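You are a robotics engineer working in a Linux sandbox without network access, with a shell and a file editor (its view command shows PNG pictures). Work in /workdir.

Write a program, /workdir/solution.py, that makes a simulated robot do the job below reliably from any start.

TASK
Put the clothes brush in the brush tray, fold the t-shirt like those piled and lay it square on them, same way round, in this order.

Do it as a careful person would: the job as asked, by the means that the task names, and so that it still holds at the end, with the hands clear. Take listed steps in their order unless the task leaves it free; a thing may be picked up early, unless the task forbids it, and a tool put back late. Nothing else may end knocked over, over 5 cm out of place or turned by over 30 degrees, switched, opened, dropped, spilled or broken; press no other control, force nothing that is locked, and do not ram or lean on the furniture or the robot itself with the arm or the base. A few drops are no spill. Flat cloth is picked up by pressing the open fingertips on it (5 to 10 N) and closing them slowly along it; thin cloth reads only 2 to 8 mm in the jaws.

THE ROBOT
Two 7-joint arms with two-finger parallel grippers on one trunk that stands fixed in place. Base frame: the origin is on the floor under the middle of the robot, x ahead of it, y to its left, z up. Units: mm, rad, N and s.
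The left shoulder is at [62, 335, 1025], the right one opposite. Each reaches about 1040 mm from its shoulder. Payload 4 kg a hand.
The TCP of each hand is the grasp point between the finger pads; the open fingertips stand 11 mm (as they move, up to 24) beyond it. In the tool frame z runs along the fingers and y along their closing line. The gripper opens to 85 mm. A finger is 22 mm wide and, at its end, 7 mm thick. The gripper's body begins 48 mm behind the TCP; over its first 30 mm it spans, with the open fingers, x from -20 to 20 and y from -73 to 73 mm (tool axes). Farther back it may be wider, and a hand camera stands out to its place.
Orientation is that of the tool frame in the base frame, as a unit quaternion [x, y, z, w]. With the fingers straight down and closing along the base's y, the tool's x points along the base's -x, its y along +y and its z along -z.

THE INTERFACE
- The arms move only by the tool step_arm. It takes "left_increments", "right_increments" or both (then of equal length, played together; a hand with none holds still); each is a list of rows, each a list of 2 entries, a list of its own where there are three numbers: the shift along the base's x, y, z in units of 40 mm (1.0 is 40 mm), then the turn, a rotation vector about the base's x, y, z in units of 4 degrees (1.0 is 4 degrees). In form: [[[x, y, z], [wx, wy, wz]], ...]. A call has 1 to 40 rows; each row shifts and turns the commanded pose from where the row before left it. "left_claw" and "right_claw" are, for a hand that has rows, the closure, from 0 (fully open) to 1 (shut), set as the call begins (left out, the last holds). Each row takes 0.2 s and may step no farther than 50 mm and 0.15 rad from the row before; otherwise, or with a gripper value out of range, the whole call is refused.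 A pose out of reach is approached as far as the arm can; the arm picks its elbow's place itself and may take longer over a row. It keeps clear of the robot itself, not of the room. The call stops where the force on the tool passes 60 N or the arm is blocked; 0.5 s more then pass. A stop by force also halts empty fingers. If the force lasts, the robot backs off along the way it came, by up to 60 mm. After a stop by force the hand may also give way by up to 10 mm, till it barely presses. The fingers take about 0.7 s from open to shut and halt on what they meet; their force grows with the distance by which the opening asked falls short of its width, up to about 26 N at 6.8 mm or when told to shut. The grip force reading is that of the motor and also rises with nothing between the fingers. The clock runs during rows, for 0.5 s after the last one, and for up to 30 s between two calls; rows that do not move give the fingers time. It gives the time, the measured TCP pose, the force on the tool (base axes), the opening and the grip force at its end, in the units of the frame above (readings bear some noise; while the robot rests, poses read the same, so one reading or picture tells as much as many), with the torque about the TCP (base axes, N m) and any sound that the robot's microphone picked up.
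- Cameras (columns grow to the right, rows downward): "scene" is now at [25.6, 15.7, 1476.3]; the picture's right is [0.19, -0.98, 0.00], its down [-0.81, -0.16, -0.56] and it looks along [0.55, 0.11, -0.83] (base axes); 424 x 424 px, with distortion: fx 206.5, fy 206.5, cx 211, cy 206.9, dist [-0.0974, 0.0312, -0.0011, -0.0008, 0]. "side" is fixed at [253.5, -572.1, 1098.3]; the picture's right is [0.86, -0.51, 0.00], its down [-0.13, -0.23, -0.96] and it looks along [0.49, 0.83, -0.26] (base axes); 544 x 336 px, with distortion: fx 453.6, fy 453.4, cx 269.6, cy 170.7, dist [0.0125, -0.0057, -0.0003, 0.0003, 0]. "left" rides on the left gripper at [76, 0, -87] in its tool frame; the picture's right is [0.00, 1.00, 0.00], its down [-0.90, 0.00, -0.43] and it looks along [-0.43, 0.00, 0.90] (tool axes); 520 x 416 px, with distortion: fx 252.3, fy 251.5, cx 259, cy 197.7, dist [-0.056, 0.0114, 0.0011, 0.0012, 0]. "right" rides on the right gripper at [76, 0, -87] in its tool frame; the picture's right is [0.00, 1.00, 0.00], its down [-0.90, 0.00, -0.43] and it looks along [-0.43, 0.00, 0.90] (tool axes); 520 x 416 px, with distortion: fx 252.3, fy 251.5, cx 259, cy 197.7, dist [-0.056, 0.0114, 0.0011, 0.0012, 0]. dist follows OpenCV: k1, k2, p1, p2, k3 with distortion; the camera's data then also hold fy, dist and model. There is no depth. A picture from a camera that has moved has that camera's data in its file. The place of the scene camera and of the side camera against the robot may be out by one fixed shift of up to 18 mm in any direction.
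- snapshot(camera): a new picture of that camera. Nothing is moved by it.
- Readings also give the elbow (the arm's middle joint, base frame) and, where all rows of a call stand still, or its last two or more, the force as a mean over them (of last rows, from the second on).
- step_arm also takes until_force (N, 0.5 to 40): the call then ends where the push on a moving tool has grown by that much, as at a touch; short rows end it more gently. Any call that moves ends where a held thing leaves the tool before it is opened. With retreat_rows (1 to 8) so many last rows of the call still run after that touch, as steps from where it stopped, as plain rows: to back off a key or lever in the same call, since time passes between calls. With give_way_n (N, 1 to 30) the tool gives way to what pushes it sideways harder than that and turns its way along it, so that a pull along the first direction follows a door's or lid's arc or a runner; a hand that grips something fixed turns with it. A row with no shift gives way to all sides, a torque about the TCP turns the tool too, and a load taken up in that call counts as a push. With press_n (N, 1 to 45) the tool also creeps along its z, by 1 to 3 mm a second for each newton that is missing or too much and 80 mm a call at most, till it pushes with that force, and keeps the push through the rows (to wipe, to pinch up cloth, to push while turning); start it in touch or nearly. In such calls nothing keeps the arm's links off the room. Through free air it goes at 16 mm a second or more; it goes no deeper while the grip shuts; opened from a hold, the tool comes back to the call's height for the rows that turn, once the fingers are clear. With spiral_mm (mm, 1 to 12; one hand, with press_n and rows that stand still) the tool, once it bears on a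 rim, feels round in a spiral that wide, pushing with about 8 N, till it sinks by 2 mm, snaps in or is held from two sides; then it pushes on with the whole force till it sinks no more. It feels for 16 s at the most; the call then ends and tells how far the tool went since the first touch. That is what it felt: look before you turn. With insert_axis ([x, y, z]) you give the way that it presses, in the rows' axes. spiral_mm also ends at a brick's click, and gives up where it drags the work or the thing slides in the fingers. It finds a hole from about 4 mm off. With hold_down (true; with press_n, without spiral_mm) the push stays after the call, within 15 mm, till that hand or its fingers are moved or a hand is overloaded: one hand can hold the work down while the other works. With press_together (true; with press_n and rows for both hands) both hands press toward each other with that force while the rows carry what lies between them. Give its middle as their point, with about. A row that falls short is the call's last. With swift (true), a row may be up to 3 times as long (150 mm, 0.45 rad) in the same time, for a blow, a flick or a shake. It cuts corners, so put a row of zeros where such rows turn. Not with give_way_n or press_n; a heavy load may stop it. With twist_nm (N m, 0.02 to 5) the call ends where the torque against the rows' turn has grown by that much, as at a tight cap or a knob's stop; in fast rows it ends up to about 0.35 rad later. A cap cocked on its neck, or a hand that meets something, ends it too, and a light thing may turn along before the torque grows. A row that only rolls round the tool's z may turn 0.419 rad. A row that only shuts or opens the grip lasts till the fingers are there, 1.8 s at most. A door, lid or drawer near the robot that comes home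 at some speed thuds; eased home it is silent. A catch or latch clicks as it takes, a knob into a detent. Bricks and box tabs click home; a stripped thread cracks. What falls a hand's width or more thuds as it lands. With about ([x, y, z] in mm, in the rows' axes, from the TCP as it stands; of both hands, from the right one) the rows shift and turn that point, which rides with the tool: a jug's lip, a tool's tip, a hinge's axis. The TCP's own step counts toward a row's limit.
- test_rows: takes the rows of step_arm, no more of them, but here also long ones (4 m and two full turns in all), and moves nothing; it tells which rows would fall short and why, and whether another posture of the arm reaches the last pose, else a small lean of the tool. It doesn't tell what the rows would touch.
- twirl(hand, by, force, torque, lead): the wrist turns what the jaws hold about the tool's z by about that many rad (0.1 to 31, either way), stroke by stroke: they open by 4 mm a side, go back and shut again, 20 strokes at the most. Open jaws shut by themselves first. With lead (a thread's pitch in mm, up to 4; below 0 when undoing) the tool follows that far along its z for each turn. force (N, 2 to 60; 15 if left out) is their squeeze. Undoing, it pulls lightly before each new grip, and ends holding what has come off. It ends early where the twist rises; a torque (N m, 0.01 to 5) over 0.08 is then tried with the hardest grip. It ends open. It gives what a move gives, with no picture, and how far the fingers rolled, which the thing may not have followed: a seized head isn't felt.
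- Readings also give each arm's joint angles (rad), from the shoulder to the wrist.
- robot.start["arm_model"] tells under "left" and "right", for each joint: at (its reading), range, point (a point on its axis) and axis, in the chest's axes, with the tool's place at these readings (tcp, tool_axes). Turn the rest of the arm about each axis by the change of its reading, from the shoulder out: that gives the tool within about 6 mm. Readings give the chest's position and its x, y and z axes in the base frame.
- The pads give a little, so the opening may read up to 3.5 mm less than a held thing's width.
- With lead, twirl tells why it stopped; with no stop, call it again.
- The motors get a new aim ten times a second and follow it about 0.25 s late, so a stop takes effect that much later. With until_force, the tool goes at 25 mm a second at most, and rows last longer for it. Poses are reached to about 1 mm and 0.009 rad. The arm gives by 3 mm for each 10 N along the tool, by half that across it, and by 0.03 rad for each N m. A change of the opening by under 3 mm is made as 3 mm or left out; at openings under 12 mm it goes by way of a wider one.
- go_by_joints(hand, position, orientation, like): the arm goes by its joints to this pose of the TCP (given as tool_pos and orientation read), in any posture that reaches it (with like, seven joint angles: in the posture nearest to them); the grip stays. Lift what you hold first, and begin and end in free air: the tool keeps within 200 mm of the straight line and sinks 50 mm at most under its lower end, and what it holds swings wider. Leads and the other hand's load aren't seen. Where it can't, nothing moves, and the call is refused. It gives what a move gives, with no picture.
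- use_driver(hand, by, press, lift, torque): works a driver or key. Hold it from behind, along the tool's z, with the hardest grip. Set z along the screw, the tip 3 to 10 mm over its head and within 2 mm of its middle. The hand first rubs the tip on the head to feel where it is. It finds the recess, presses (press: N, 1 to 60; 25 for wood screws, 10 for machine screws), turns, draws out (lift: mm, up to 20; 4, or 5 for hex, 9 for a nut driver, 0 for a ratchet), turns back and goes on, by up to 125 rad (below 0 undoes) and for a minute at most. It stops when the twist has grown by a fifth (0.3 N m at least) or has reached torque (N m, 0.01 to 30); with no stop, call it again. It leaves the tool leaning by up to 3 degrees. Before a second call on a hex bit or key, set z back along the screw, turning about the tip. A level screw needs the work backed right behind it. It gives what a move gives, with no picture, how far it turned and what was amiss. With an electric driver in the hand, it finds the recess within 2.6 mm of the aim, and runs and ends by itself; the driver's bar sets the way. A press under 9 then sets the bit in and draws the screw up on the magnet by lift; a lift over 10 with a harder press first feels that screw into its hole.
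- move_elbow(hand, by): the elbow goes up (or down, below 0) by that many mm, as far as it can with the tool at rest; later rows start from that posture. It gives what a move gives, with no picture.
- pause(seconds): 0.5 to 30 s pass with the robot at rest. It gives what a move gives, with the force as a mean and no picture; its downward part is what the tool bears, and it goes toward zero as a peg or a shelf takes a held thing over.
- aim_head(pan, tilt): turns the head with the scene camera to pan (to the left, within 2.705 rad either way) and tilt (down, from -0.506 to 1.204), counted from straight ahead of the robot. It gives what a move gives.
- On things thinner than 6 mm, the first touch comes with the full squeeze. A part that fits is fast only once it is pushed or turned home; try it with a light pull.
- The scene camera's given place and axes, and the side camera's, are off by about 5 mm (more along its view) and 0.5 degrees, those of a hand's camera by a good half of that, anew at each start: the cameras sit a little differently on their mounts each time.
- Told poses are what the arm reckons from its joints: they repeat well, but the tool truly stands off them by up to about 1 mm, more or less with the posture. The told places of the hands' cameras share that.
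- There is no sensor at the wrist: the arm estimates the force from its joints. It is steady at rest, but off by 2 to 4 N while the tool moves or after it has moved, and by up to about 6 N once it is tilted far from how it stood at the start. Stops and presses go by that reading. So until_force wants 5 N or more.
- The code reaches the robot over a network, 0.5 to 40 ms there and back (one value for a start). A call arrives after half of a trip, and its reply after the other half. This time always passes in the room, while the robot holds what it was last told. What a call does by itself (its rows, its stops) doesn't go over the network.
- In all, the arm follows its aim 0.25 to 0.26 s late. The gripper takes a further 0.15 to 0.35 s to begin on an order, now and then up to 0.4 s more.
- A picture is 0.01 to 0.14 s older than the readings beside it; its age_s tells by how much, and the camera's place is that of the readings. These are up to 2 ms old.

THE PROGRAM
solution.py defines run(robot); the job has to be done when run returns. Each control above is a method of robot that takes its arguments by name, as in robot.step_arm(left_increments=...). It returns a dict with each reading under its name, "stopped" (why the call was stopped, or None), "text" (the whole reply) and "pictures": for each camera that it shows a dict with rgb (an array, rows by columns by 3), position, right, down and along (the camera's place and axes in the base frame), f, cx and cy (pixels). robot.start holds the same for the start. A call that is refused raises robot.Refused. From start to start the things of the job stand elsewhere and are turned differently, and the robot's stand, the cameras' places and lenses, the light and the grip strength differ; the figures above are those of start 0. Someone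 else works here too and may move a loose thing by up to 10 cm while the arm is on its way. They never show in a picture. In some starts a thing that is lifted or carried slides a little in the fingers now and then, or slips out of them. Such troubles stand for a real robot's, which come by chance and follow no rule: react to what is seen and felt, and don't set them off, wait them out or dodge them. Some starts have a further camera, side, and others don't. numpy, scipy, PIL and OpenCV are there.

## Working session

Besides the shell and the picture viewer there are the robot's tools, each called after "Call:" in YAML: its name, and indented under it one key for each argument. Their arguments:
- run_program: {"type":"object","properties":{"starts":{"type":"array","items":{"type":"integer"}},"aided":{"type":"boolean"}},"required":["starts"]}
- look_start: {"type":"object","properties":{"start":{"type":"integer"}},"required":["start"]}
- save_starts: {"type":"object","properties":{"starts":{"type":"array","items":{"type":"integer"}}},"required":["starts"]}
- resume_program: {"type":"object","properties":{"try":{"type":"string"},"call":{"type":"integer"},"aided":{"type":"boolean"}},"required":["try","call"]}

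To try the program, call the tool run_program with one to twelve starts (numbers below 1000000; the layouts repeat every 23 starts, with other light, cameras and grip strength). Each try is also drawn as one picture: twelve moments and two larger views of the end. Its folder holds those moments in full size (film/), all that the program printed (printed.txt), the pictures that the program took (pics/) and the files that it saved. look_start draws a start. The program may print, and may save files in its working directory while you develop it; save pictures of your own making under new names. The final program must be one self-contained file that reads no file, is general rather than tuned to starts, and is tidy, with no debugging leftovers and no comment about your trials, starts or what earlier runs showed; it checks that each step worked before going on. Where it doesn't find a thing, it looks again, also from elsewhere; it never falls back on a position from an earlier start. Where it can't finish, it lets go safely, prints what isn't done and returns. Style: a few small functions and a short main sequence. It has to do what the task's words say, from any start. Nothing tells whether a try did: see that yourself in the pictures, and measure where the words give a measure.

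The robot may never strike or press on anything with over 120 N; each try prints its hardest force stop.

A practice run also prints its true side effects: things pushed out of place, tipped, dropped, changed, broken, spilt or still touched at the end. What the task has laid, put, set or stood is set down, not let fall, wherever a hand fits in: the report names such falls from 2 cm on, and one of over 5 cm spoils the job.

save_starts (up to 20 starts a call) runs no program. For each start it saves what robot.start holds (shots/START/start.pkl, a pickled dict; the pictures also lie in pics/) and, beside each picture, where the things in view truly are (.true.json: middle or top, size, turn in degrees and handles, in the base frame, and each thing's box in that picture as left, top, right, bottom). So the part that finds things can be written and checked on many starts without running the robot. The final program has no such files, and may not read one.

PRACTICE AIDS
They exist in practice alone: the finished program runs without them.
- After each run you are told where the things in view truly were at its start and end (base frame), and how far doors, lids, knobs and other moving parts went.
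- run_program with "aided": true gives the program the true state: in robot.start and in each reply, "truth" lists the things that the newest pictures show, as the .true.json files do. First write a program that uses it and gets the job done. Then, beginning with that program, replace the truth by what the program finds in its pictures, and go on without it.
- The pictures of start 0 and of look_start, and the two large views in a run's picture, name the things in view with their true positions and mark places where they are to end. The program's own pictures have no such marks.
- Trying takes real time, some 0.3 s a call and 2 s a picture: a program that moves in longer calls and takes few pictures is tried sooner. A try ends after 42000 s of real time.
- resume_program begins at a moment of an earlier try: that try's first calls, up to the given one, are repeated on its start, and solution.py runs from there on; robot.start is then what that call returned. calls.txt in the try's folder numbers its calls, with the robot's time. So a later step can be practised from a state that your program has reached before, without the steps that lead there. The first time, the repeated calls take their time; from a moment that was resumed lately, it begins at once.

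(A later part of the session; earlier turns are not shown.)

```bash
cd /workdir; ls; ls dev; cat dev/lib.py; cat dev/route.py; cat dev/e11.py
```

```text
dev
looks
pics
runs
shots
solution.py
start0
e1.py
e10.py
e11.py
e2.py
e3.py
e4.py
e5.py
e6.py
e7.py
e8.py
e9.py
fin.py
fin2.py
fin3.py
flaps.py
lib.py
look.py
mont.py
piles.py
reach.py
route.py
seq.py
vis.py
import numpy as np, cv2, time, json, pickle
from scipy.spatial.transform import Rotation as Rot, Slerp

T0=time.time()
def print(*a):
    with open('log.txt','a') as f: f.write(' '.join(str(x) for x in a)+'\n')
def unit(v):
    v=np.asarray(v,float); return v/np.linalg.norm(v)

def frame(z, y):
    z=unit(z); y=np.asarray(y,float); y=unit(y-z*(y@z))
    return Rot.from_matrix(np.column_stack([np.cross(y,z),y,z]))

def down(yaw=0, lean=0, roll=0):
    """deg; lean>0: fingers point outward along heading yaw"""
    return Rot.from_euler('z',yaw,degrees=True)*Rot.from_euler('y',-lean,degrees=True)*Rot.from_euler('z',roll,degrees=True)*Rot.from_quat([0,1,0,0])

class Bot:
    def __init__(s, robot):
        s.r=robot; s.last=robot.start; s.n=0
        s.cmd={h:(s.pos(h), s.rot(h)) for h in ('left','right')}
    def pos(s,h): return np.array(s.last[h+'_tool_pos'],float)
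    def rot(s,h): return Rot.from_quat(s.last[h+'_orientation'])
    def sync(s,h): s.cmd[h]=(s.pos(h),s.rot(h))
    def log(s,tag,hands=('left','right')):
        L=s.last
        print(tag,'t=%.1f'%L['time'],'wall=%d'%(time.time()-T0),(L['stopped'] or '')[:70],*[f"| {h[0]} {L[h+'_tool_pos']} F{L[h+'_ft_force']} w{L[h+'_grip_width']} g{L[h+'_grip_force']} q{np.round(L[h+'_joint angles'],1).tolist()}" for h in hands])
    def play(s, paths, claw=None, tag='', **kw):
        n=len(next(iter(paths.values())))
        for a in range(0,n,40):
            args=dict(kw)
            for h,P in paths.items():
                p,R=s.cmd[h]; rows=[]
                for q,Q in P[a:a+40]:
                    rows.append([((q-p)/40).tolist(),((Q*R.inv()).as_rotvec()/np.radians(4)).tolist()]); p,R=q,Q
                args[h+'_increments']=rows; s.cmd[h]=(p,R)
                if claw is not None:
                    c=claw[h] if isinstance(claw,dict) else claw
                    if c is not None: args[h+'_claw']=c
            s.last=s.r.step_arm(**args)
            s.log(tag,list(paths))
            for h in paths:
                if not kw and np.linalg.norm(s.pos(h)-s.cmd[h][0])>20:
                    print(s.last['text']); raise RuntimeError('short '+h+' '+tag)
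                if s.last['stopped'] or 'press_n' in kw or np.linalg.norm(s.pos(h)-s.cmd[h][0])>8:
                    s.sync(h)
            if s.last['stopped']: break
        return s.last
    def move(s, step=40, turn=0.13, claw=None, tag='move', hold=0, kw={}, **goals):
        """goals: hand -> (p,R) or list of them"""
        goals={h:(g if isinstance(g,list) else [g]) for h,g in goals.items()}
        paths={h:[] for h in goals}; cur=dict(s.cmd)
        for k in range(len(next(iter(goals.values())))):
            G={h:(np.asarray(g[k][0],float) if g[k][0] is not None else cur[h][0], g[k][1] if g[k][1] is not None else cur[h][1]) for h,g in goals.items()}
            n=max(1,*[int(np.ceil(max(np.linalg.norm(G[h][0]-cur[h][0])/step,(G[h][1]*cur[h][1].inv()).magnitude()/turn))) for h in G])
            for h in G:
                rv=(G[h][1]*cur[h][1].inv()).as_rotvec()
                paths[h]+=[(cur[h][0]+(G[h][0]-cur[h][0])*i/n, Rot.from_rotvec(rv*i/n)*cur[h][1]) for i in range(1,n+1)]
                cur[h]=G[h]
        for h in paths: paths[h]+=[paths[h][-1]]*hold
        return s.play(paths,claw,tag,**kw)
    def still(s,hands,n=1,claw=None,tag='still',**kw):
        return s.play({h:[s.cmd[h]]*n for h in hands},claw,tag,**kw)
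    def snap(s,*cams):
        out=[]
        for c in cams:
            r=s.r.snapshot(camera=c); out.append(r['pictures'][c])
        for t in r.get('truth',[]):
            if 'corners' in t and hasattr(s,'P'): print('   truth',*[(k,np.round(s.P.local(t[k])).astype(int).tolist()) for k in ('own_corners','neck','centre')],t['top_z'],t['lies_open'])
            if t['name'].startswith('folded') and t['centre'][2]>760 and hasattr(s,'P'): print('   pile at',np.round(s.P.local(t['centre'])[:2]),t['yaw']+90-s.P.yaw)
        return out
    def truth(s,name):
        return [t for t in s.r.start['truth'] if t['name']==name]

class Frame:
    def __init__(s,o,yaw):
        s.o=np.array([o[0],o[1],740.]); s.yaw=yaw; s.R=Rot.from_euler('z',yaw,degrees=True)
    def p(s,u,v,h): return s.o+s.R.apply([u,v,h])
    def tip(s,u,v,h,lean=0,side=0,roll=180,ext=24):
        """pose with the fingertips at (u,v,h); side>0: fingers point toward +v"""
        R=s.R*Rot.from_euler('x',side,degrees=True)*down(0,lean,roll)
        return s.p(u,v,h)-R.apply([0,0,ext]),R
    def local(s,P): return s.R.inv().apply(np.asarray(P,float)-s.o)
def shirt_frame(b):
    t=b.truth('orange camp t-shirt')[0]; c=np.array(t['own_corners']); o=(c[0]+c[1])/2; d=np.array(t['neck'])-o
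    return Frame(o,np.degrees(np.arctan2(d[1],d[0])))

def roll_round(b,claw=None):
    paths={}
    for h,k in (('left',-1),('right',1)):
        sg=k*np.sign(b.last[h+'_joint angles'][6])
        p,R=b.cmd[h]; paths[h]=[(p,R*Rot.from_rotvec([0,0,sg*np.pi*i/8])) for i in range(1,9)]
    b.play(paths,claw=claw,tag='roll')

def project(c,P):
    d=np.asarray(P,float)-c['position']; z=d@c['along']; x=d@c['right']/z; y=d@c['down']/z
    k1,k2,p1,p2,k3=c['dist']; r=x*x+y*y; g=1+k1*r+k2*r*r+k3*r**3
    u=c['f']*(x*g+2*p1*x*y+p2*(r+2*x*x))+c['cx']; v=c['fy']*(y*g+p1*(r+2*y*y)+2*p2*x*y)+c['cy']
    bad=(z<1)|(r>3)
    return np.stack([np.where(bad,-1e3,u),np.where(bad,-1e3,v)],-1)
def topview(c,F,h,ur,vr):
    u,v=np.meshgrid(np.arange(*ur),np.arange(*vr),indexing='ij')
    P=F.o+F.R.apply(np.stack([u,v,np.full(u.shape,h)],-1).reshape(-1,3))
    m=project(c,P).astype(np.float32).reshape(*u.shape,2)
    return cv2.remap(c['rgb'],m[...,0],m[...,1],cv2.INTER_LINEAR)
def measure_strip(c,S):
    im=topview(c,S,6,(-80,530),(-170,170)).astype(float)
    m=((im[...,1]<0.66*im[...,0])&(im[...,0]>40)).astype(np.uint8)
    cs=cv2.findContours(m,cv2.RETR_EXTERNAL,cv2.CHAIN_APPROX_NONE)[0]; k=max(cs,key=cv2.contourArea)
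    m=cv2.drawContours(np.zeros_like(m),[k],-1,1,-1)
    rows=np.flatnonzero(m.sum(1)>5); hem=np.flatnonzero(m.sum(1)>80)[0]; top=rows[-1]
    E={u:(np.flatnonzero(m[hem+u])[-1]-170,np.flatnonzero(m[hem+u])[0]-170) for u in (20,80,150,220,280,340,390)}
    print('strip hem',hem-80,'len',top-hem,'edges',{u:(int(a),int(b),int(a-b)) for u,(a,b) in E.items()})
    W=(im.min(2)>0.62*im.max(2))&(m>0); W[:hem+265]=0; W[hem+345:]=0; W[:,:110]=0; W[:,230:]=0; print('logo off',(np.nonzero(W)[1].mean()-170-sum(E[280])/4-sum(E[340])/4).round(1))
    us=np.array(list(E)); mid=np.array([sum(e)/2 for e in E.values()]); k=np.polyfit(us[:5],mid[:5],1)
    return Frame(S.p(hem-80,k[1],0),S.yaw+np.degrees(k[0]))
SH={'left':np.array([62,335,1025.]),'right':np.array([62,-335,1025.])}
def stretch(h,pose): return np.linalg.norm(pose[0]-pose[1].apply([0,0,309.5])-SH[h])
FS={206.5:0,182.0:1,190.5:2,223.4:3,227.8:4,195.1:5,205.0:6,207.4:7,213.2:8,229.2:9,191.9:10,184.6:11,241.4:12,224.3:13,180.6:14,219.0:15,177.2:17,220.3:18,246.2:19,227.6:20,207.1:21,204.8:22}
def which(robot):
    k=FS[robot.start['pictures']['scene']['f']]
    if k==1 and shirt_frame(Bot(robot)).o[0]>520: k=16
    return k
def ext(w): return float(np.interp(w,[0,42,65,85],[24.5,22.6,18,11]))
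def easy(hand,pose,lim=700,e=24):
    """turn about the fingertips toward the line from the shoulder till in reach"""
    p,R=pose; tip=p+R.apply([0,0,e]); ax=unit(np.cross(R.apply([0,0,1]),tip-SH[hand]))
    for a in np.arange(0,80,0.5):
        Q=Rot.from_rotvec(ax*np.radians(a))*R; q=tip-Q.apply([0,0,e])
        if stretch(hand,(q,Q))<=lim: break
    if stretch(hand,(q,Q))<=lim:
        for a in np.arange(0,60,0.5):
            Q2=Rot.from_rotvec(-ax*np.radians(a))*Q; q=tip-Q2.apply([0,0,e])
            if stretch(hand,(q,Q2))>=255: return q,Q2
    raise RuntimeError('far %s %s'%(hand,tip))
def hand(G,u,v,h,head=0,lean=0,fwd=0,side=0,e=24):
    R=G.R*Rot.from_euler('x',side,degrees=True)*Rot.from_euler('y',-fwd,degrees=True)*down(head,lean,180)
    return G.p(u,v,h)-R.apply([0,0,e]),R
def blend(A,B,k): return Frame(A.o+(B.o-A.o)*k,A.yaw+(B.yaw-A.yaw)*k)
def things(b,cam='right'): return b.r.snapshot(camera=cam)['truth']
def brush(b):
    TT=b.r.start['truth']
    for n in range(3):
        t=[t for t in TT if t['name']=='clothes brush'][0]; B=Frame(t['centre'],t['yaw'])
        b.move(right=[easy("right",B.tip(0,0,150,15))],claw=1-62/85,step=48); TT=things(b)
        t=[t for t in TT if t['name']=='clothes brush'][0]; B0=B; B=Frame(t['centre'],t['yaw']); print('brush moved',np.linalg.norm(B.o-B0.o))
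        t=[t for t in TT+b.r.start['truth'] if 'top' in t and 'tray' in t['name']][0]; T=Frame(t['top'],t['yaw'])
        L=next(l for l in range(15,50) if stretch("right",B.tip(0,0,60,l))<700); b.move(right=[B.tip(0,0,60,L),B.tip(0,0,11,L)],step=40)
        b.still(['right'],1,claw=1)
        b.move(right=[B.tip(0,0,50,L),T.tip(0,0,50,L),T.tip(0,0,25,L)],step=35,kw=dict(swift=False))
        if b.last['right_grip_width']>30: break
    b.move(right=[T.tip(0,0,10,L)],step=5,kw=dict(until_force=5))
    b.still(['right'],1,claw=1-50/85)
    b.move(right=[T.tip(0,0,200,15)],step=40)
    return T
def pile_frame(b,F):
    b.move(left=F.tip(120,330,280,15),step=48)
    t=max([t for t in things(b,'left') if t['name'].startswith('folded')],key=lambda t:t['centre'][2]); return Frame(t['centre'],t['yaw']+90)
def cloth_mask(im):
    im=im.astype(float); return ((im[...,1]<0.66*im[...,0])&(im[...,0]>40)).astype(np.uint8)
def measure_packet(c,K,h=14):
    m=cloth_mask(topview(c,K,h,(-170,170),(-150,150)))
    cs=cv2.findContours(m,cv2.RETR_EXTERNAL,cv2.CHAIN_APPROX_NONE)[0]; k=max(cs,key=cv2.contourArea)
    m=cv2.drawContours(np.zeros_like(m),[k],-1,1,-1)
    rows=np.flatnonzero(m.sum(1)>90); a,z=rows[0],rows[-1]; us=np.arange(a+25,z-25)
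    L=np.array([np.flatnonzero(m[u])[-1] for u in us])-150; R=np.array([np.flatnonzero(m[u])[0] for u in us])-150
    k=np.polyfit(us-(a+114),(L+R)/2,1); w=np.median(L-R)
    print('packet near',a-170,'len',z-a,np.flatnonzero(m.sum(1)>3)[-1]-a,'w',(L-R)[::30],'mid',k[1].round(),'turn',np.degrees(k[0]).round(1))
    return Frame(K.p(a+114-170,k[1],0),K.yaw+np.degrees(k[0])),w
def strip_frame(F,rot=62,uc=165,vc=0):
    c=F.p(uc,vc,0); return Frame(Frame(c,F.yaw+rot).p(-223,0,0),F.yaw+rot)
def route(G,P,A=205,d=95,out=35,a0=80):
    """G: frame at the pinch, heading to the collar. -> list of (point, heading) for the hitch"""
    p0=P.local(G.o)[:2]; y0=G.yaw-P.yaw
    dirn=lambda a: np.array([np.cos(np.radians(a)),np.sin(np.radians(a))])
    p3=np.array([A,0])+d*dirn(a0); p1=p0+dirn(y0-25)*170; p2=np.array([A+out+45,-190.])
    t=np.linspace(0,1,200)[:,None]; c=(1-t)**3*p0+3*t*(1-t)**2*p1+3*t*t*(1-t)*p2+t**3*p3
    L=np.r_[0,np.cumsum(np.linalg.norm(np.diff(c,axis=0),axis=1))]
    c=c[np.searchsorted(L,np.linspace(0,L[-1],int(L[-1]/25)+1)[1:]-1e-6)]
    pts=[]; y=y0; q=p0-d*dirn(y0)
    for p in c:
        e=p-q; y=np.degrees(np.arctan2(e[1],e[0])); q=p-d*dirn(y); pts.append((p,y))
    n=len(pts); q0=q; y1=y
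    for k in np.arange(1,9)/8:
        y=y1*(1-k); pts.append((q0*[1,1-k]+d*dirn(y),y))
    return [(P.p(*p,0),P.yaw+y) for p,y in pts],n
DRY=False
LOW=45 if DRY else -99
def sides(b,F,S,C,lay,W=42,UL=388,UR=35,LR=35):
    def pose(G,v,h,st=3,sd=0,dv=0,dh=0):
        h=max(h,LOW)
        return easy('left',hand(G,UL+st,v+dv,h+dh+3,lean=44,side=sd),715),easy('right',hand(G,UR,v,h+2.5,lean=LR,side=sd),715)
    def path(pts,**k):
        P=[pose(*p) for p in pts]
        return b.move(left=[p[0] for p in P],right=[p[1] for p in P],**k)
    path([(F,-C,150,0),(F,-C,40,0)],step=48,claw=1-W/85)
    path([(F,-C,5,0)],step=20)
    if not DRY: b.still(['left','right'],2,claw=1,press_n=7,tag='shut')
    path([(F,-C,60,0)],step=30); b.sync('left'); b.sync('right')
    path([(blend(F,S,k),-C+40*k,60+295*k,3,-24*k) for k in np.arange(1,9)/8],step=48)
    path([(S,-45,335,3,-22)]+[(S,v,h,3,sd,dv,dh) for v,h,sd,dv,dh in lay],step=28)
    b.still(['left','right'],1,claw=0.7)
    v=lay[-1][0]
    path([(S,v-27,20,3,-5),(S,v-42,120,3,-20)],step=30)
    b.move(left=S.tip(223,0,260,25),right=(np.array([560,-90,960.]),down(65,80,180)),step=48,claw=0)
LAYS={2:[(85,205,0,-16,16),(75,135,10,-10,0),(10,62,0,0,0),(-80,12,0,0,0)],5:[(85,200,0,-14,14),(72,135,10,-9,0),(8,62,0,0,0),(-78,12,0,0,0)]}
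def at(p,yaw,h,tilt=0): return easy('left',Frame(p,yaw-90).tip(0,0,max(h,LOW),0,tilt),712)
def pinch(b,G,W=85,h=8):
    b.move(left=[at(G.o,G.yaw,100),at(G.o,G.yaw,35)],step=48,claw=1-W/85)
    if not DRY:
        p,R=at(G.o,G.yaw,h); b.move(left=(p+R.apply([0,0,24-ext(W)]),R),step=15)
        for c in (64,42):
            if c<W-5: b.still(['left'],1,claw=1-c/85,press_n=7)
        b.still(['left'],2,claw=1,press_n=7,tag='shut2')
    b.move(left=at(G.o,G.yaw,50),step=25); b.sync('left')


def lev(p,yaw,h,tilt=0):
    for t in sorted(range(0,95),key=lambda t:abs(t-tilt)):
        q=Frame(p,yaw-90).tip(0,0,h,0,t)
        if 275<stretch('left',q)<712: return q
    raise RuntimeError('far')
def look(b,P):
    b.move(left=easy('left',P.tip(-42,0,280,25)),step=48,claw=0); return b.snap('right','left')[1]
def release(b,P):
    p,R=b.cmd['left']; up=R.apply([0,1,0]); up*=np.sign(up[2])
    b.move(left=(p+up*20,R),step=6,claw=0.35,hold=2)
    b.move(left=[lev(P.p(-120,0,0),P.yaw,118,38),lev(P.p(-100,0,0),P.yaw,220,15)],step=35)
    return look(b,P)
def smooth(b,P,u,h,v=0):
    L=next(l for l in range(0,60) if stretch('left',P.tip(u,v,110,l))<705)
    b.move(left=[P.tip(u,v,130,L),P.tip(u,v,70,L),P.tip(u,v,h,L)],step=30,claw=1-24/85)
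    for w in (45,65,85): b.move(left=P.tip(u,v,h,L,ext=ext(w)),claw=1-w/85,tag='spread',hold=1)
    b.move(left=P.tip(u,v,130,L),step=30); b.sync('left')
    look(b,P)

def carry(b,G,P,Hturn,H,T,over=0):
    b.move(left=lev(G.o,G.yaw,Hturn),step=25); b.snap('right')
    yaw=P.yaw
    b.move(left=[lev(G.o,yaw-over,Hturn)]+([lev(G.o,yaw,Hturn)] if over else []),turn=0.08,tag='turn'); b.snap('right')
    g=P.local(G.o)
    A=P.p(max(g[0]+40,150),g[1]*0.85,0)
    b.move(left=[lev(A,yaw,min(Hturn,H),T),lev(P.p(175,0,0),yaw,H,T)],turn=0.09,step=26,tag='carry',hold=3); b.snap('right')
    hs=(H,H-15,135,100) if H>180 else (H,H,135,100)
    b.move(left=[lev(P.p(u,0,0),yaw,h,50) for u,h in zip((110,75,30,-15),hs)],step=22,tag='flip'); b.snap('right')
    b.move(left=lev(P.p(-74,0,0),yaw,90 if DRY else 60,50),step=22,tag='lay')
    release(b,P)
def run(robot):
    b=Bot(robot); F=shirt_frame(b); S=strip_frame(F); n=which(robot)
    fr=(200,195,50); se=(160,155,50,12)
    end,M=V={14:(-58,fr),3:(-58,fr),0:(-58,fr),18:(-46,fr),22:(-46,fr),13:(-46,fr),11:(-58,se),8:(-58,se),6:(-58,se),19:(-46,se),21:(-46,se),10:(-46,se)}[n]; print('variant',n,V)
    roll_round(b); P=b.P=pile_frame(b,F); print('pile',P.o,P.yaw); brush(b)
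    sides(b,F,S,84,[(85,194,0,-14,14),(72,128,10,-9,0),(16,58,0,0,0),(end,12,0,0,0)])
    print('S',S.o,S.yaw)
    b.move(right=(np.array([520,-170,960.]),None))
    if not DRY: S=measure_strip(b.snap('left')[0],S)
    G=Frame(S.p(224,0,0),S.yaw)
    pinch(b,G)
    carry(b,G,P,*M)
    smooth(b,P,50,55)
```

```bash
cd /workdir; cat dev/piles.py dev/vis.py dev/fin3.py dev/fin2.py dev/seq.py dev/flaps.py; ls runs | tail -20; ls looks shots/0 shots/0/pics; nproc; free -g
```

```text
import sys,pickle,glob; sys.path.insert(0,'dev')
exec(open('dev/lib.py').read().replace('def print(*a)','def _print(*a)'))
def layout(n):
    D,TT=pickle.load(open(f'/workdir/looks/{n}.pkl','rb'))
    t=TT['folded camp t-shirt771']; P=Frame(t['centre'],t['yaw']+90)
    t=TT['orange camp t-shirt']; c=np.array(t['own_corners']); o=(c[0]+c[1])/2; d=np.array(t['neck'])-o
    F=Frame(o,np.degrees(np.arctan2(d[1],d[0])))
    return D,TT,F,P
NS=[n for n in range(23) if n!=15]
if __name__=='__main__':
  for n in NS:
    D,TT,F,P=layout(n)
    print(n,P.o[:2],P.yaw,'F',F.o[:2],round(F.yaw),'reach near/mid/far',[int(np.linalg.norm(P.p(u,-80,h)-SH['right'])) for u,h in((-105,55),(0,160),(115,270))],'low',int(np.linalg.norm(P.p(0,-80,60)-SH['right'])),TT['folded camp t-shirt771']['size'])
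import numpy as np, cv2, json
def load(path):
    c=json.load(open(path+'.json')); c={k:(np.array(v) if isinstance(v,list) else v) for k,v in c.items()}
    c['rgb']=cv2.imread(path+'.png')[:,:,::-1].copy(); return c
def project(c,P):
    d=np.asarray(P,float)-c['position']; z=d@c['along']; x=d@c['right']/z; y=d@c['down']/z
    k1,k2,p1,p2,k3=c['dist']; r=x*x+y*y; g=1+k1*r+k2*r*r+k3*r**3
    u=c['f']*(x*g+2*p1*x*y+p2*(r+2*x*x))+c['cx']; v=c['fy']*(y*g+p1*(r+2*y*y)+2*p2*x*y)+c['cy']
    bad=(z<1)|(r>3)
    return np.stack([np.where(bad,-1e3,u),np.where(bad,-1e3,v)],-1)
def rect(c,z,o,ang,ur,vr,res=1):
    """image with u up, v left"""
    u,v=np.meshgrid(np.arange(ur[1],ur[0],-res),np.arange(vr[1],vr[0],-res),indexing='ij')
    ca,sa=np.cos(ang),np.sin(ang)
    P=np.stack([o[0]+u*ca-v*sa,o[1]+u*sa+v*ca,np.full(u.shape,z)],-1)
    m=project(c,P).astype(np.float32)
    return cv2.remap(c['rgb'],m[...,0],m[...,1],cv2.INTER_LINEAR)
def grid(im,ur,vr,res=1,step=50):
    im=im[:,:,::-1].copy(); ov=im.copy()
    for u in range(int(np.ceil(ur[0]/step))*step,int(ur[1]),step):
        r=int((ur[1]-u)/res); cv2.line(ov,(0,r),(im.shape[1],r),(255,255,255),1); cv2.putText(im,str(u),(2,r-2),0,0.35,(0,255,255),1)
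    for v in range(int(np.ceil(vr[0]/step))*step,int(vr[1]),step):
        r=int((vr[1]-v)/res); cv2.line(ov,(r,0),(r,im.shape[0]),(255,255,255),1); cv2.putText(im,str(v),(r+2,10),0,0.35,(0,255,255),1)
    return cv2.addWeighted(im,0.8,ov,0.2,0)
import sys,glob,re,numpy as np,cv2
sys.path.insert(0,'dev'); from vis import *
# fin3 out cols k dirs : last k left pictures of each, rectified on the pile
out=sys.argv[1]; cols=int(sys.argv[2]); K=int(sys.argv[3]); ims=[]
for d in sys.argv[4:]:
    L=open(d+'/log.txt').read(); m=re.search(r'pile \[\s*([-\d.]+)\s+([-\d.]+)\s+[-\d.]+\s*\] ([-\d.e]+)',L); x,y,a=map(float,m.groups())
    v=re.search(r'variant \d+ (.*)',L)
    for f in sorted(glob.glob(d+'/pics/*_left.png'))[-K:]:
        c=load(f[:-4]); im=rect(c,797,(x,y),np.radians(a),(-150,160),(-133,133),1.0)[...,::-1].copy()
        cv2.rectangle(im,(int(133-94.5),int(160-114.5)),(int(133+94.5),int(160+114.5)),(0,255,0),1)
        cv2.putText(im,d[5:].replace('start','')+' '+(v.group(1).replace(' ','') if v else ''),(4,14),0,0.42,(255,255,255),1)
        ims.append(im)
while len(ims)%cols: ims.append(ims[0]*0)
cv2.imwrite(out,np.vstack([np.hstack(ims[i:i+cols]) for i in range(0,len(ims),cols)]))
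import sys,glob,re,numpy as np,cv2
sys.path.insert(0,'dev'); from vis import *
out=sys.argv[1]; ims=[]
for d in sys.argv[2:]:
    L=open(d+'/log.txt').read(); m=re.search(r'pile \[\s*([-\d.]+)\s+([-\d.]+)\s+[-\d.]+\s*\] ([-\d.e]+)',L); x,y,a=map(float,m.groups())
    f=sorted(glob.glob(d+'/pics/*_right.png'))[-1]; c=load(f[:-4])
    u,v=project(c,[x,y,780]).astype(int)
    im=c['rgb'][max(0,v-45):v+35,u-65:u+65,::-1]; im=cv2.resize(im,(400,246),interpolation=cv2.INTER_CUBIC)
    cv2.putText(im,d[5:],(150,25),0,0.5,(255,255,255),1)
    ims.append(im)
while len(ims)%4: ims.append(ims[0]*0)
cv2.imwrite(out,np.vstack([np.hstack(ims[i:i+4]) for i in range(0,len(ims),4)]))
import sys,glob,re,numpy as np,cv2,os
sys.path.insert(0,'dev'); from vis import *
# crops round the orange things
out=sys.argv[1]; cols=int(sys.argv[2]); ims=[]
for f in sys.argv[3:]:
    im=cv2.imread(f); a=im.astype(float); m=((a[...,1]<0.62*a[...,2])&(a[...,2]>50)).astype(np.uint8)
    m=cv2.morphologyEx(m,cv2.MORPH_OPEN,np.ones((3,3))); ys,xs=np.nonzero(m)
    if len(xs)<20: xs=np.array([0,im.shape[1]]); ys=np.array([0,im.shape[0]])
    cx,cy=(xs.min()+xs.max())/2,(ys.min()+ys.max())/2; w=max(np.ptp(xs),np.ptp(ys)*4/3)+30; k=400/w
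    im=cv2.warpAffine(im,np.array([[k,0,200-k*cx],[0,k,150-k*cy]]),(400,300),flags=cv2.INTER_CUBIC)
    cv2.putText(im,f.split('/')[1]+' '+os.path.basename(f)[:-4],(4,14),0,0.45,(0,255,255),1); ims.append(im)
while len(ims)%cols: ims.append(ims[0]*0)
cv2.imwrite(out,np.vstack([np.hstack(ims[i:i+cols]) for i in range(0,len(ims),cols)]))
import sys,re,numpy as np
from scipy.spatial.transform import Rotation as Rot
def R(a): a=np.radians(a); return np.array([[np.cos(a),-np.sin(a)],[np.sin(a),np.cos(a)]])
for d in sys.argv[1:]:
    L=open(d+'/log.txt').read()
    try:
        x,y,a=map(float,re.search(r'pile \[\s*([-\d.]+)\s+([-\d.]+)\s+[-\d.]+\s*\] ([-\d.e]+)',L).groups())
        sx,sy,sa=map(float,re.search(r'\nS \[\s*([-\d.]+)\s+([-\d.]+)\s+[-\d.]+\s*\] ([-\d.e]+)',L).groups())
        E=eval(re.search(r'edges (\{.*\})',L).group(1)); hem=int(re.search(r'strip hem (-?\d+)',L).group(1))
    except Exception: continue
    t=re.search(r"truth \('own_corners', (\[\[.*?\]\])\) \('neck', (\[.*?\])\)",L); c=np.array(eval(t.group(1))+[eval(t.group(2))])
    w=c[:,:2]@R(a).T+[x,y]; s=(w-[sx,sy])@R(sa)
    us=np.array(list(E)); mid=np.array([(e[0]+e[1])/2 for e in E.values()]); k=np.polyfit(us[:5],mid[:5],1)
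    s[:,0]-=hem; s[:,1]-=np.polyval(k,s[:,0])
    print(d[5:].ljust(12),'hemL,hemR,slR,slL,neck',s.round().astype(int).tolist(),'z',c[:,2].tolist(),'w',[e[2] for e in E.values()],re.search(r'logo off (\S+)',L).group(1))
020_start14
020_start18
020_start19
020_start21
020_start22
020_start3
020_start6
020_start8
021_start0
021_start10
021_start11
021_start13
021_start14
021_start18
021_start19
021_start21
021_start22
021_start3
021_start6
021_start8
looks:
0.pkl
1.pkl
10.pkl
11.pkl
12.pkl
13.pkl
14.pkl
16.pkl
17.pkl
18.pkl
19.pkl
2.pkl
20.pkl
21.pkl
22.pkl
3.pkl
4.pkl
5.pkl
6.pkl
7.pkl
8.pkl
9.pkl

shots/0:
pics
start.pkl

shots/0/pics:
000_left.json
000_left.png
000_left.true.json
000_right.json
000_right.png
000_right.true.json
000_scene.json
000_scene.png
000_scene.true.json
000_side.json
000_side.png
000_side.true.json
2
               total        used        free      shared  buff/cache   available
Mem:               3           0           3           0           0           3
Swap:              0           0           0
```

```bash
cd /workdir; mkdir -p pics; python3 dev/fin3.py pics/f.png 6 1 runs/021_*; python3 dev/flaps.py runs/021_*; cat runs/021_start3/log.txt | cut -c1-250; ls runs/021_start3 runs/021_start3/pics; cat runs/021_start3/printed.txt
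```

```text
021_start0   hemL,hemR,slR,slL,neck [[5, 4], [2, -16], [342, 34], [329, -69], [429, -2]] z [2, 5, 5, 5, 2] w [166, 164, 164, 163, 162, 159, 155] 0.5
021_start10  hemL,hemR,slR,slL,neck [[7, 8], [3, -12], [343, 47], [327, -61], [427, -8]] z [2, 4, 8, 1, 2] w [161, 163, 170, 175, 173, 170, 173] -3.2
021_start11  hemL,hemR,slR,slL,neck [[14, -1], [8, -23], [345, -5], [335, -63], [432, -13]] z [2, 2, 5, 1, 2] w [166, 166, 165, 164, 162, 163, 166] 2.8
021_start13  hemL,hemR,slR,slL,neck [[9, 2], [3, -17], [344, 3], [340, -79], [428, -6]] z [2, 2, 5, 1, 2] w [165, 164, 164, 162, 161, 160, 165] 1.3
021_start14  hemL,hemR,slR,slL,neck [[5, 7], [6, -15], [346, 26], [325, -67], [430, -2]] z [2, 2, 12, 1, 2] w [161, 161, 166, 170, 169, 167, 164] -2.8
021_start18  hemL,hemR,slR,slL,neck [[5, 5], [-2, -14], [340, 46], [335, -56], [424, 5]] z [2, 1, 5, 1, 2] w [163, 162, 158, 156, 159, 161, 164] 0.3
021_start19  hemL,hemR,slR,slL,neck [[8, -3], [4, -11], [341, 19], [329, -56], [427, -6]] z [2, 6, 5, 1, 2] w [157, 158, 160, 161, 158, 160, 157] 1.6
021_start21  hemL,hemR,slR,slL,neck [[8, 5], [6, -14], [346, 43], [334, -79], [431, -1]] z [2, 5, 5, 1, 2] w [163, 162, 163, 164, 161, 159, 159] 1.4
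021_start22  hemL,hemR,slR,slL,neck [[8, 6], [4, -18], [344, 53], [324, -53], [429, -5]] z [2, 2, 7, 1, 2] w [161, 162, 163, 164, 162, 163, 164] 0.2
021_start3   hemL,hemR,slR,slL,neck [[11, 3], [5, -13], [348, 46], [351, -59], [430, -3]] z [2, 1, 5, 1, 5] w [165, 162, 161, 161, 159, 162, 165] -3.9
021_start8   hemL,hemR,slR,slL,neck [[10, 22], [9, -18], [346, 42], [327, -39], [432, -2]] z [2, 1, 5, 1, 2] w [177, 176, 175, 174, 171, 165, 156] -8.4
variant 3 (-58, (200, 195, 50))
roll t=3.1 wall=4  | l [476.3, 260.4, 1050.4] F[0.1, -0.9, -1.8] w85.1 g0.1 q[1.0, 0.5, 1.4, 1.5, -0.5, 1.5, 0.4] | r [500.1, -210.6, 998.1] F[-1.6, 1.4, 1.9] w85.1 g0.0 q[1.1, 0.8, 1.6, 1.6, -0.8, 1.6, 0.5]
move t=5.7 wall=8  | l [587.7, 501.9, 1043.3] F[-1.7, 0.0, 0.8] w85.1 g0.0 q[0.3, 0.6, 1.2, 1.4, -0.7, 1.3, 0.7]
pile [650. 598. 740.] 27.0
move t=7.3 wall=11  | r [630.3, -45.8, 913.0] F[-0.2, 2.1, 2.0] w62.4 g0.0 q[1.0, 1.0, 1.3, 1.3, -1.1, 1.3, 0.7]
brush moved 0.0
move t=8.9 wall=14  | r [630.4, -45.8, 774.5] F[-0.7, 0.1, 0.7] w62.4 g0.1 q[1.0, 1.2, 1.1, 1.5, -1.3, 1.1, 0.9]
still t=10.2 wall=15  | r [629.9, -45.6, 774.2] F[-0.7, 0.1, 0.7] w39.9 g33.7 q[1.0, 1.2, 1.1, 1.5, -1.3, 1.0, 0.9]
move t=12.5 wall=21  | r [718.3, -220.7, 788.7] F[-0.4, 1.7, -0.5] w39.9 g33.5 q[0.6, 1.2, 1.1, 1.3, -1.3, 1.1, 1.0]
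move t=13.9 wall=23 stopped in row 3 (right hand): the force on the tool changed by as muc | r [718.9, -220.5, 778.4] F[-0.9, 1.0, 0.8] w39.9 g33.8 q[0.6, 1.2, 1.1, 1.3, -1.3, 1.1, 1.0]
still t=15.0 wall=25  | r [718.0, -220.2, 778.5] F[-2.5, 1.5, 0.5] w50.2 g0.1 q[0.6, 1.2, 1.1, 1.3, -1.3, 1.1, 1.0]
move t=17.3 wall=27  | r [717.3, -219.9, 962.5] F[-1.7, 1.4, 1.7] w50.2 g0.1 q[0.6, 1.0, 1.3, 1.1, -1.1, 1.4, 0.8]
move t=24.0 wall=36  | l [907.6, 136.6, 800.4] F[-1.1, -0.8, -0.3] w42.2 g0.2 q[0.4, 1.2, 0.3, 0.8, 0.3, 0.5, -0.8] | r [561.0, 79.6, 802.8] F[-1.7, -1.7, -0.8] w41.9 g0.0 q[1.5, 1.3, 1.3, 1.7, -1.5, 0.7, 0.3]
move t=25.1 wall=49  | l [908.5, 136.2, 765.6] F[-1.1, -0.8, -0.5] w42.2 g0.3 q[0.5, 1.3, 0.3, 0.8, 0.3, 0.4, -0.8] | r [561.3, 80.1, 767.7] F[-1.4, -2.7, 1.3] w41.9 g0.1 q[1.5, 1.3, 1.3, 1.7, -1.6, 0.7, 0.4]
shut t=30.8 wall=264  | l [914.7, 135.8, 766.5] F[-3.9, -1.4, 5.7] w5.3 g3.9 q[0.4, 1.3, 0.3, 0.8, 0.3, 0.4, -0.8] | r [565.2, 81.0, 766.9] F[-1.7, -1.3, 7.3] w4.0 g9.6 q[1.5, 1.3, 1.2, 1.7, -1.6, 0.7, 0.4]
move t=33.0 wall=321  | l [906.5, 135.9, 812.9] F[-1.6, -1.1, -1.0] w3.3 g34.1 q[0.4, 1.2, 0.3, 0.8, 0.3, 0.5, -0.8] | r [561.3, 78.7, 819.3] F[-2.6, -2.1, 0.7] w4.0 g9.3 q[1.5, 1.2, 1.3, 1.7, -1.4, 0.7, 0.3]
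move t=37.5 wall=455  | l [774.4, 315.9, 1113.4] F[-0.9, -1.6, -0.4] w3.3 g33.3 q[0.6, 0.8, 0.8, 0.9, 0.2, 1.1, -1.6] | r [658.7, -17.6, 1114.1] F[-1.7, -0.5, 1.3] w4.0 g8.9 q[1.1, 0.7, 1.3, 1.4, -1.2, 1.1, 1.7]
move t=41.8 wall=558  | l [794.4, 309.7, 772.2] F[-1.4, -1.4, 1.3] w2.6 g34.2 q[0.5, 1.4, 0.6, 0.6, 0.2, 1.2, -1.6] | r [679.4, -24.6, 773.7] F[-3.8, 0.5, 2.7] w3.6 g7.7 q[0.7, 1.2, 0.9, 1.4, -1.6, 1.2, 1.9]
still t=43.2 wall=587  | l [794.1, 310.1, 771.7] F[-0.7, -1.2, -0.8] w26.1 g0.0 q[0.5, 1.4, 0.6, 0.6, 0.2, 1.2, -1.6] | r [679.3, -25.0, 773.5] F[-3.9, 0.1, 2.4] w25.7 g0.1 q[0.7, 1.2, 0.9, 1.4, -1.6, 1.2, 1.9]
move t=44.9 wall=610  | l [828.2, 298.4, 878.9] F[-0.6, -2.2, -1.2] w26.1 g0.0 q[0.6, 1.2, 0.7, 0.9, 0.2, 0.9, -1.8] | r [712.8, -35.8, 880.2] F[-2.3, -0.8, 2.8] w25.7 g0.1 q[0.8, 1.0, 1.0, 1.5, -1.7, 1.0, 2.1]
move t=46.9 wall=616  | l [686.7, 174.9, 1022.1] F[-0.2, -1.4, -0.4] w85.1 g0.0 q[0.6, 0.9, 0.5, 0.6, 0.0, 1.6, -1.5] | r [559.3, -90.3, 959.6] F[-3.9, -2.0, 3.7] w84.8 g0.1 q[0.4, 0.9, 0.7, 2.1, -2.0, 1.8, 2.7]
S [618.27581705 -25.838683   740.        ] 71.12669317383774
move t=48.0 wall=617  | r [519.0, -169.4, 959.0] F[-2.7, -0.8, 3.4] w84.8 g0.1 q[0.0, 0.9, 0.5, 2.2, -1.7, 1.8, 2.9]
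   truth ('own_corners', [[-315, -522, 2], [-308, -538, 1], [-94, -266, 5], [-19, -339, 1]]) ('neck', [1, -246, 5]) ('centre', [-145, -374, 8]) 769.0 0.48
strip hem 0 len 443 edges {20: (96, -69, 165), 80: (92, -70, 162), 150: (87, -74, 161), 220: (85, -76, 161), 280: (84, -75, 159), 340: (83, -79, 162), 390: (84, -81, 165)}
logo off -3.9
move t=51.6 wall=624  | l [686.5, 186.8, 799.8] F[-1.1, -1.3, 0.0] w85.1 g0.0 q[0.2, 1.0, -0.0, 1.0, 0.0, 1.1, 0.1]
move t=52.8 wall=638  | l [686.2, 187.6, 759.5] F[-0.3, 0.0, 0.4] w85.1 g0.1 q[0.2, 1.1, -0.0, 1.0, 0.0, 1.0, 0.1]
still t=54.5 wall=694  | l [689.0, 188.5, 762.5] F[1.0, 1.9, 9.3] w64.7 g3.9 q[0.2, 1.1, -0.0, 1.0, 0.0, 1.0, 0.1]
still t=56.2 wall=746  | l [689.8, 188.4, 767.4] F[0.9, 1.3, 9.1] w41.6 g2.2 q[0.2, 1.1, -0.0, 1.0, 0.0, 1.0, 0.1]
shut2 t=62.0 wall=952  | l [688.2, 187.2, 769.4] F[-0.6, 1.8, 7.7] w7.3 g16.5 q[0.2, 1.1, -0.0, 1.0, 0.0, 1.1, 0.1]
move t=62.9 wall=981  | l [682.3, 187.5, 807.0] F[0.4, 0.2, -1.2] w6.9 g16.3 q[0.2, 1.0, -0.0, 1.0, 0.0, 1.1, 0.1]
move t=64.8 wall=1030  | l [686.6, 187.5, 963.7] F[-0.7, 0.5, -1.8] w6.9 g16.0 q[0.2, 0.9, -0.0, 0.7, 0.0, 1.5, 0.1]
   truth ('own_corners', [[-167, -373, 19], [-162, -408, 17], [-174, -331, 100], [-128, -414, 77]]) ('neck', [-120, -360, 34]) ('centre', [-154, -381, 129]) 975.0 0.1
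turn t=67.4 wall=1093  | l [687.0, 188.0, 964.5] F[-1.4, 0.6, 0.7] w6.3 g15.3 q[0.2, 0.9, -0.2, 0.7, 0.1, 1.5, 0.8]
   truth ('own_corners', [[-153, -371, 19], [-176, -395, 18], [-131, -333, 99], [-158, -424, 78]]) ('neck', [-118, -391, 33]) ('centre', [-152, -382, 129]) 976.0 0.09
carry t=73.6 wall=1279  | l [791.2, 669.1, 951.4] F[-1.2, -0.4, -1.3] w6.3 g15.2 q[-0.5, 0.8, -0.1, 1.3, 0.6, 0.2, 1.0]
   truth ('own_corners', [[182, 6, 11], [160, 3, 12], [201, 53, 97], [191, -40, 75]]) ('neck', [228, 3, 37]) ('centre', [184, 3, 123]) 960.0 0.11
   pile at [0. 0.] 0.0
flip t=76.4 wall=1374  | l [621.7, 583.7, 856.4] F[-0.2, 1.6, -1.8] w6.3 g15.3 q[-0.0, 0.7, 0.5, 2.1, 0.4, -0.5, 1.0]
   truth ('own_corners', [[140, 13, 22], [140, -5, 25], [82, 60, 61], [94, -38, 51]]) ('neck', [145, -10, 37]) ('centre', [49, 4, 68]) 865.0 0.22
   pile at [0. 0.] 0.0
lay t=77.8 wall=1427  | l [568.8, 556.0, 815.9] F[-2.4, -1.1, 0.5] w6.3 g15.5 q[0.0, 0.8, 0.5, 2.3, 0.2, -0.8, 1.0]
move t=79.5 wall=1481  | l [580.8, 562.1, 831.3] F[-1.3, -2.1, -1.5] w54.8 g0.1 q[0.0, 0.8, 0.5, 2.3, 0.3, -0.7, 1.0]
move t=82.0 wall=1522  | l [556.7, 549.7, 984.1] F[-0.9, -1.0, -1.2] w54.8 g0.1 q[-0.6, 0.4, -0.2, 1.5, 0.1, 0.9, 1.4]
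move t=85.1 wall=1526  | l [605.2, 574.4, 1043.0] F[-0.5, 0.6, -0.7] w84.8 g0.1 q[-0.3, 0.4, 0.2, 1.5, -0.1, 0.9, 0.0]
   truth ('own_corners', [[106, 14, 56], [103, -9, 56], [33, 58, 61], [48, -39, 52]]) ('neck', [101, -11, 65]) ('centre', [-1, 2, 57]) 824.0 0.24
   pile at [0. 0.] 0.0
move t=87.7 wall=1549  | l [695.3, 620.6, 820.1] F[-1.3, 0.0, 2.2] w24.1 g0.1 q[-0.4, 1.1, 0.1, 0.7, -0.1, 1.3, 0.0]
spread t=88.6 wall=1577  | l [695.2, 620.6, 818.3] F[-1.5, 0.4, 2.1] w45.2 g0.1 q[-0.4, 1.1, 0.1, 0.7, -0.1, 1.3, 0.0]
spread t=90.1 wall=1610  | l [695.3, 620.8, 814.3] F[-1.6, 0.7, 1.0] w64.7 g0.1 q[-0.4, 1.1, 0.1, 0.7, -0.1, 1.3, 0.0]
spread t=91.5 wall=1637  | l [695.5, 620.7, 807.1] F[-0.5, 0.7, 0.7] w84.8 g0.0 q[-0.4, 1.2, 0.1, 0.7, -0.1, 1.3, 0.0]
move t=92.7 wall=1650  | l [695.0, 621.0, 894.8] F[-0.1, -0.2, -0.2] w84.8 g0.0 q[-0.4, 1.1, 0.1, 0.5, -0.1, 1.5, 0.0]
move t=94.4 wall=1653  | l [604.0, 573.8, 1042.2] F[0.3, -0.8, -1.1] w85.1 g0.0 q[-0.3, 0.4, 0.2, 1.5, -0.1, 0.8, -0.0]
   truth ('own_corners', [[107, 15, 56], [103, -9, 54], [34, 58, 59], [49, -40, 51]]) ('neck', [101, -15, 61]) ('centre', [0, 1, 56]) 823.0 0.25
   pile at [0. 0.] 0.0
runs/021_start3:
calls.txt
film
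film.png
log.txt
pics
printed.txt
solution.py

runs/021_start3/pics:
000_left.json
000_left.png
000_right.json
000_right.png
000_scene.json
000_scene.png
000_side.json
000_side.png
004_left.json
004_left.png
006_right.json
006_right.png
028_left.json
028_left.png
038_right.json
038_right.png
041_right.json
041_right.png
044_right.json
044_right.png
046_right.json
046_right.png
053_right.json
053_right.png
054_left.json
054_left.png
062_right.json
062_right.png
063_left.json
063_left.png
```

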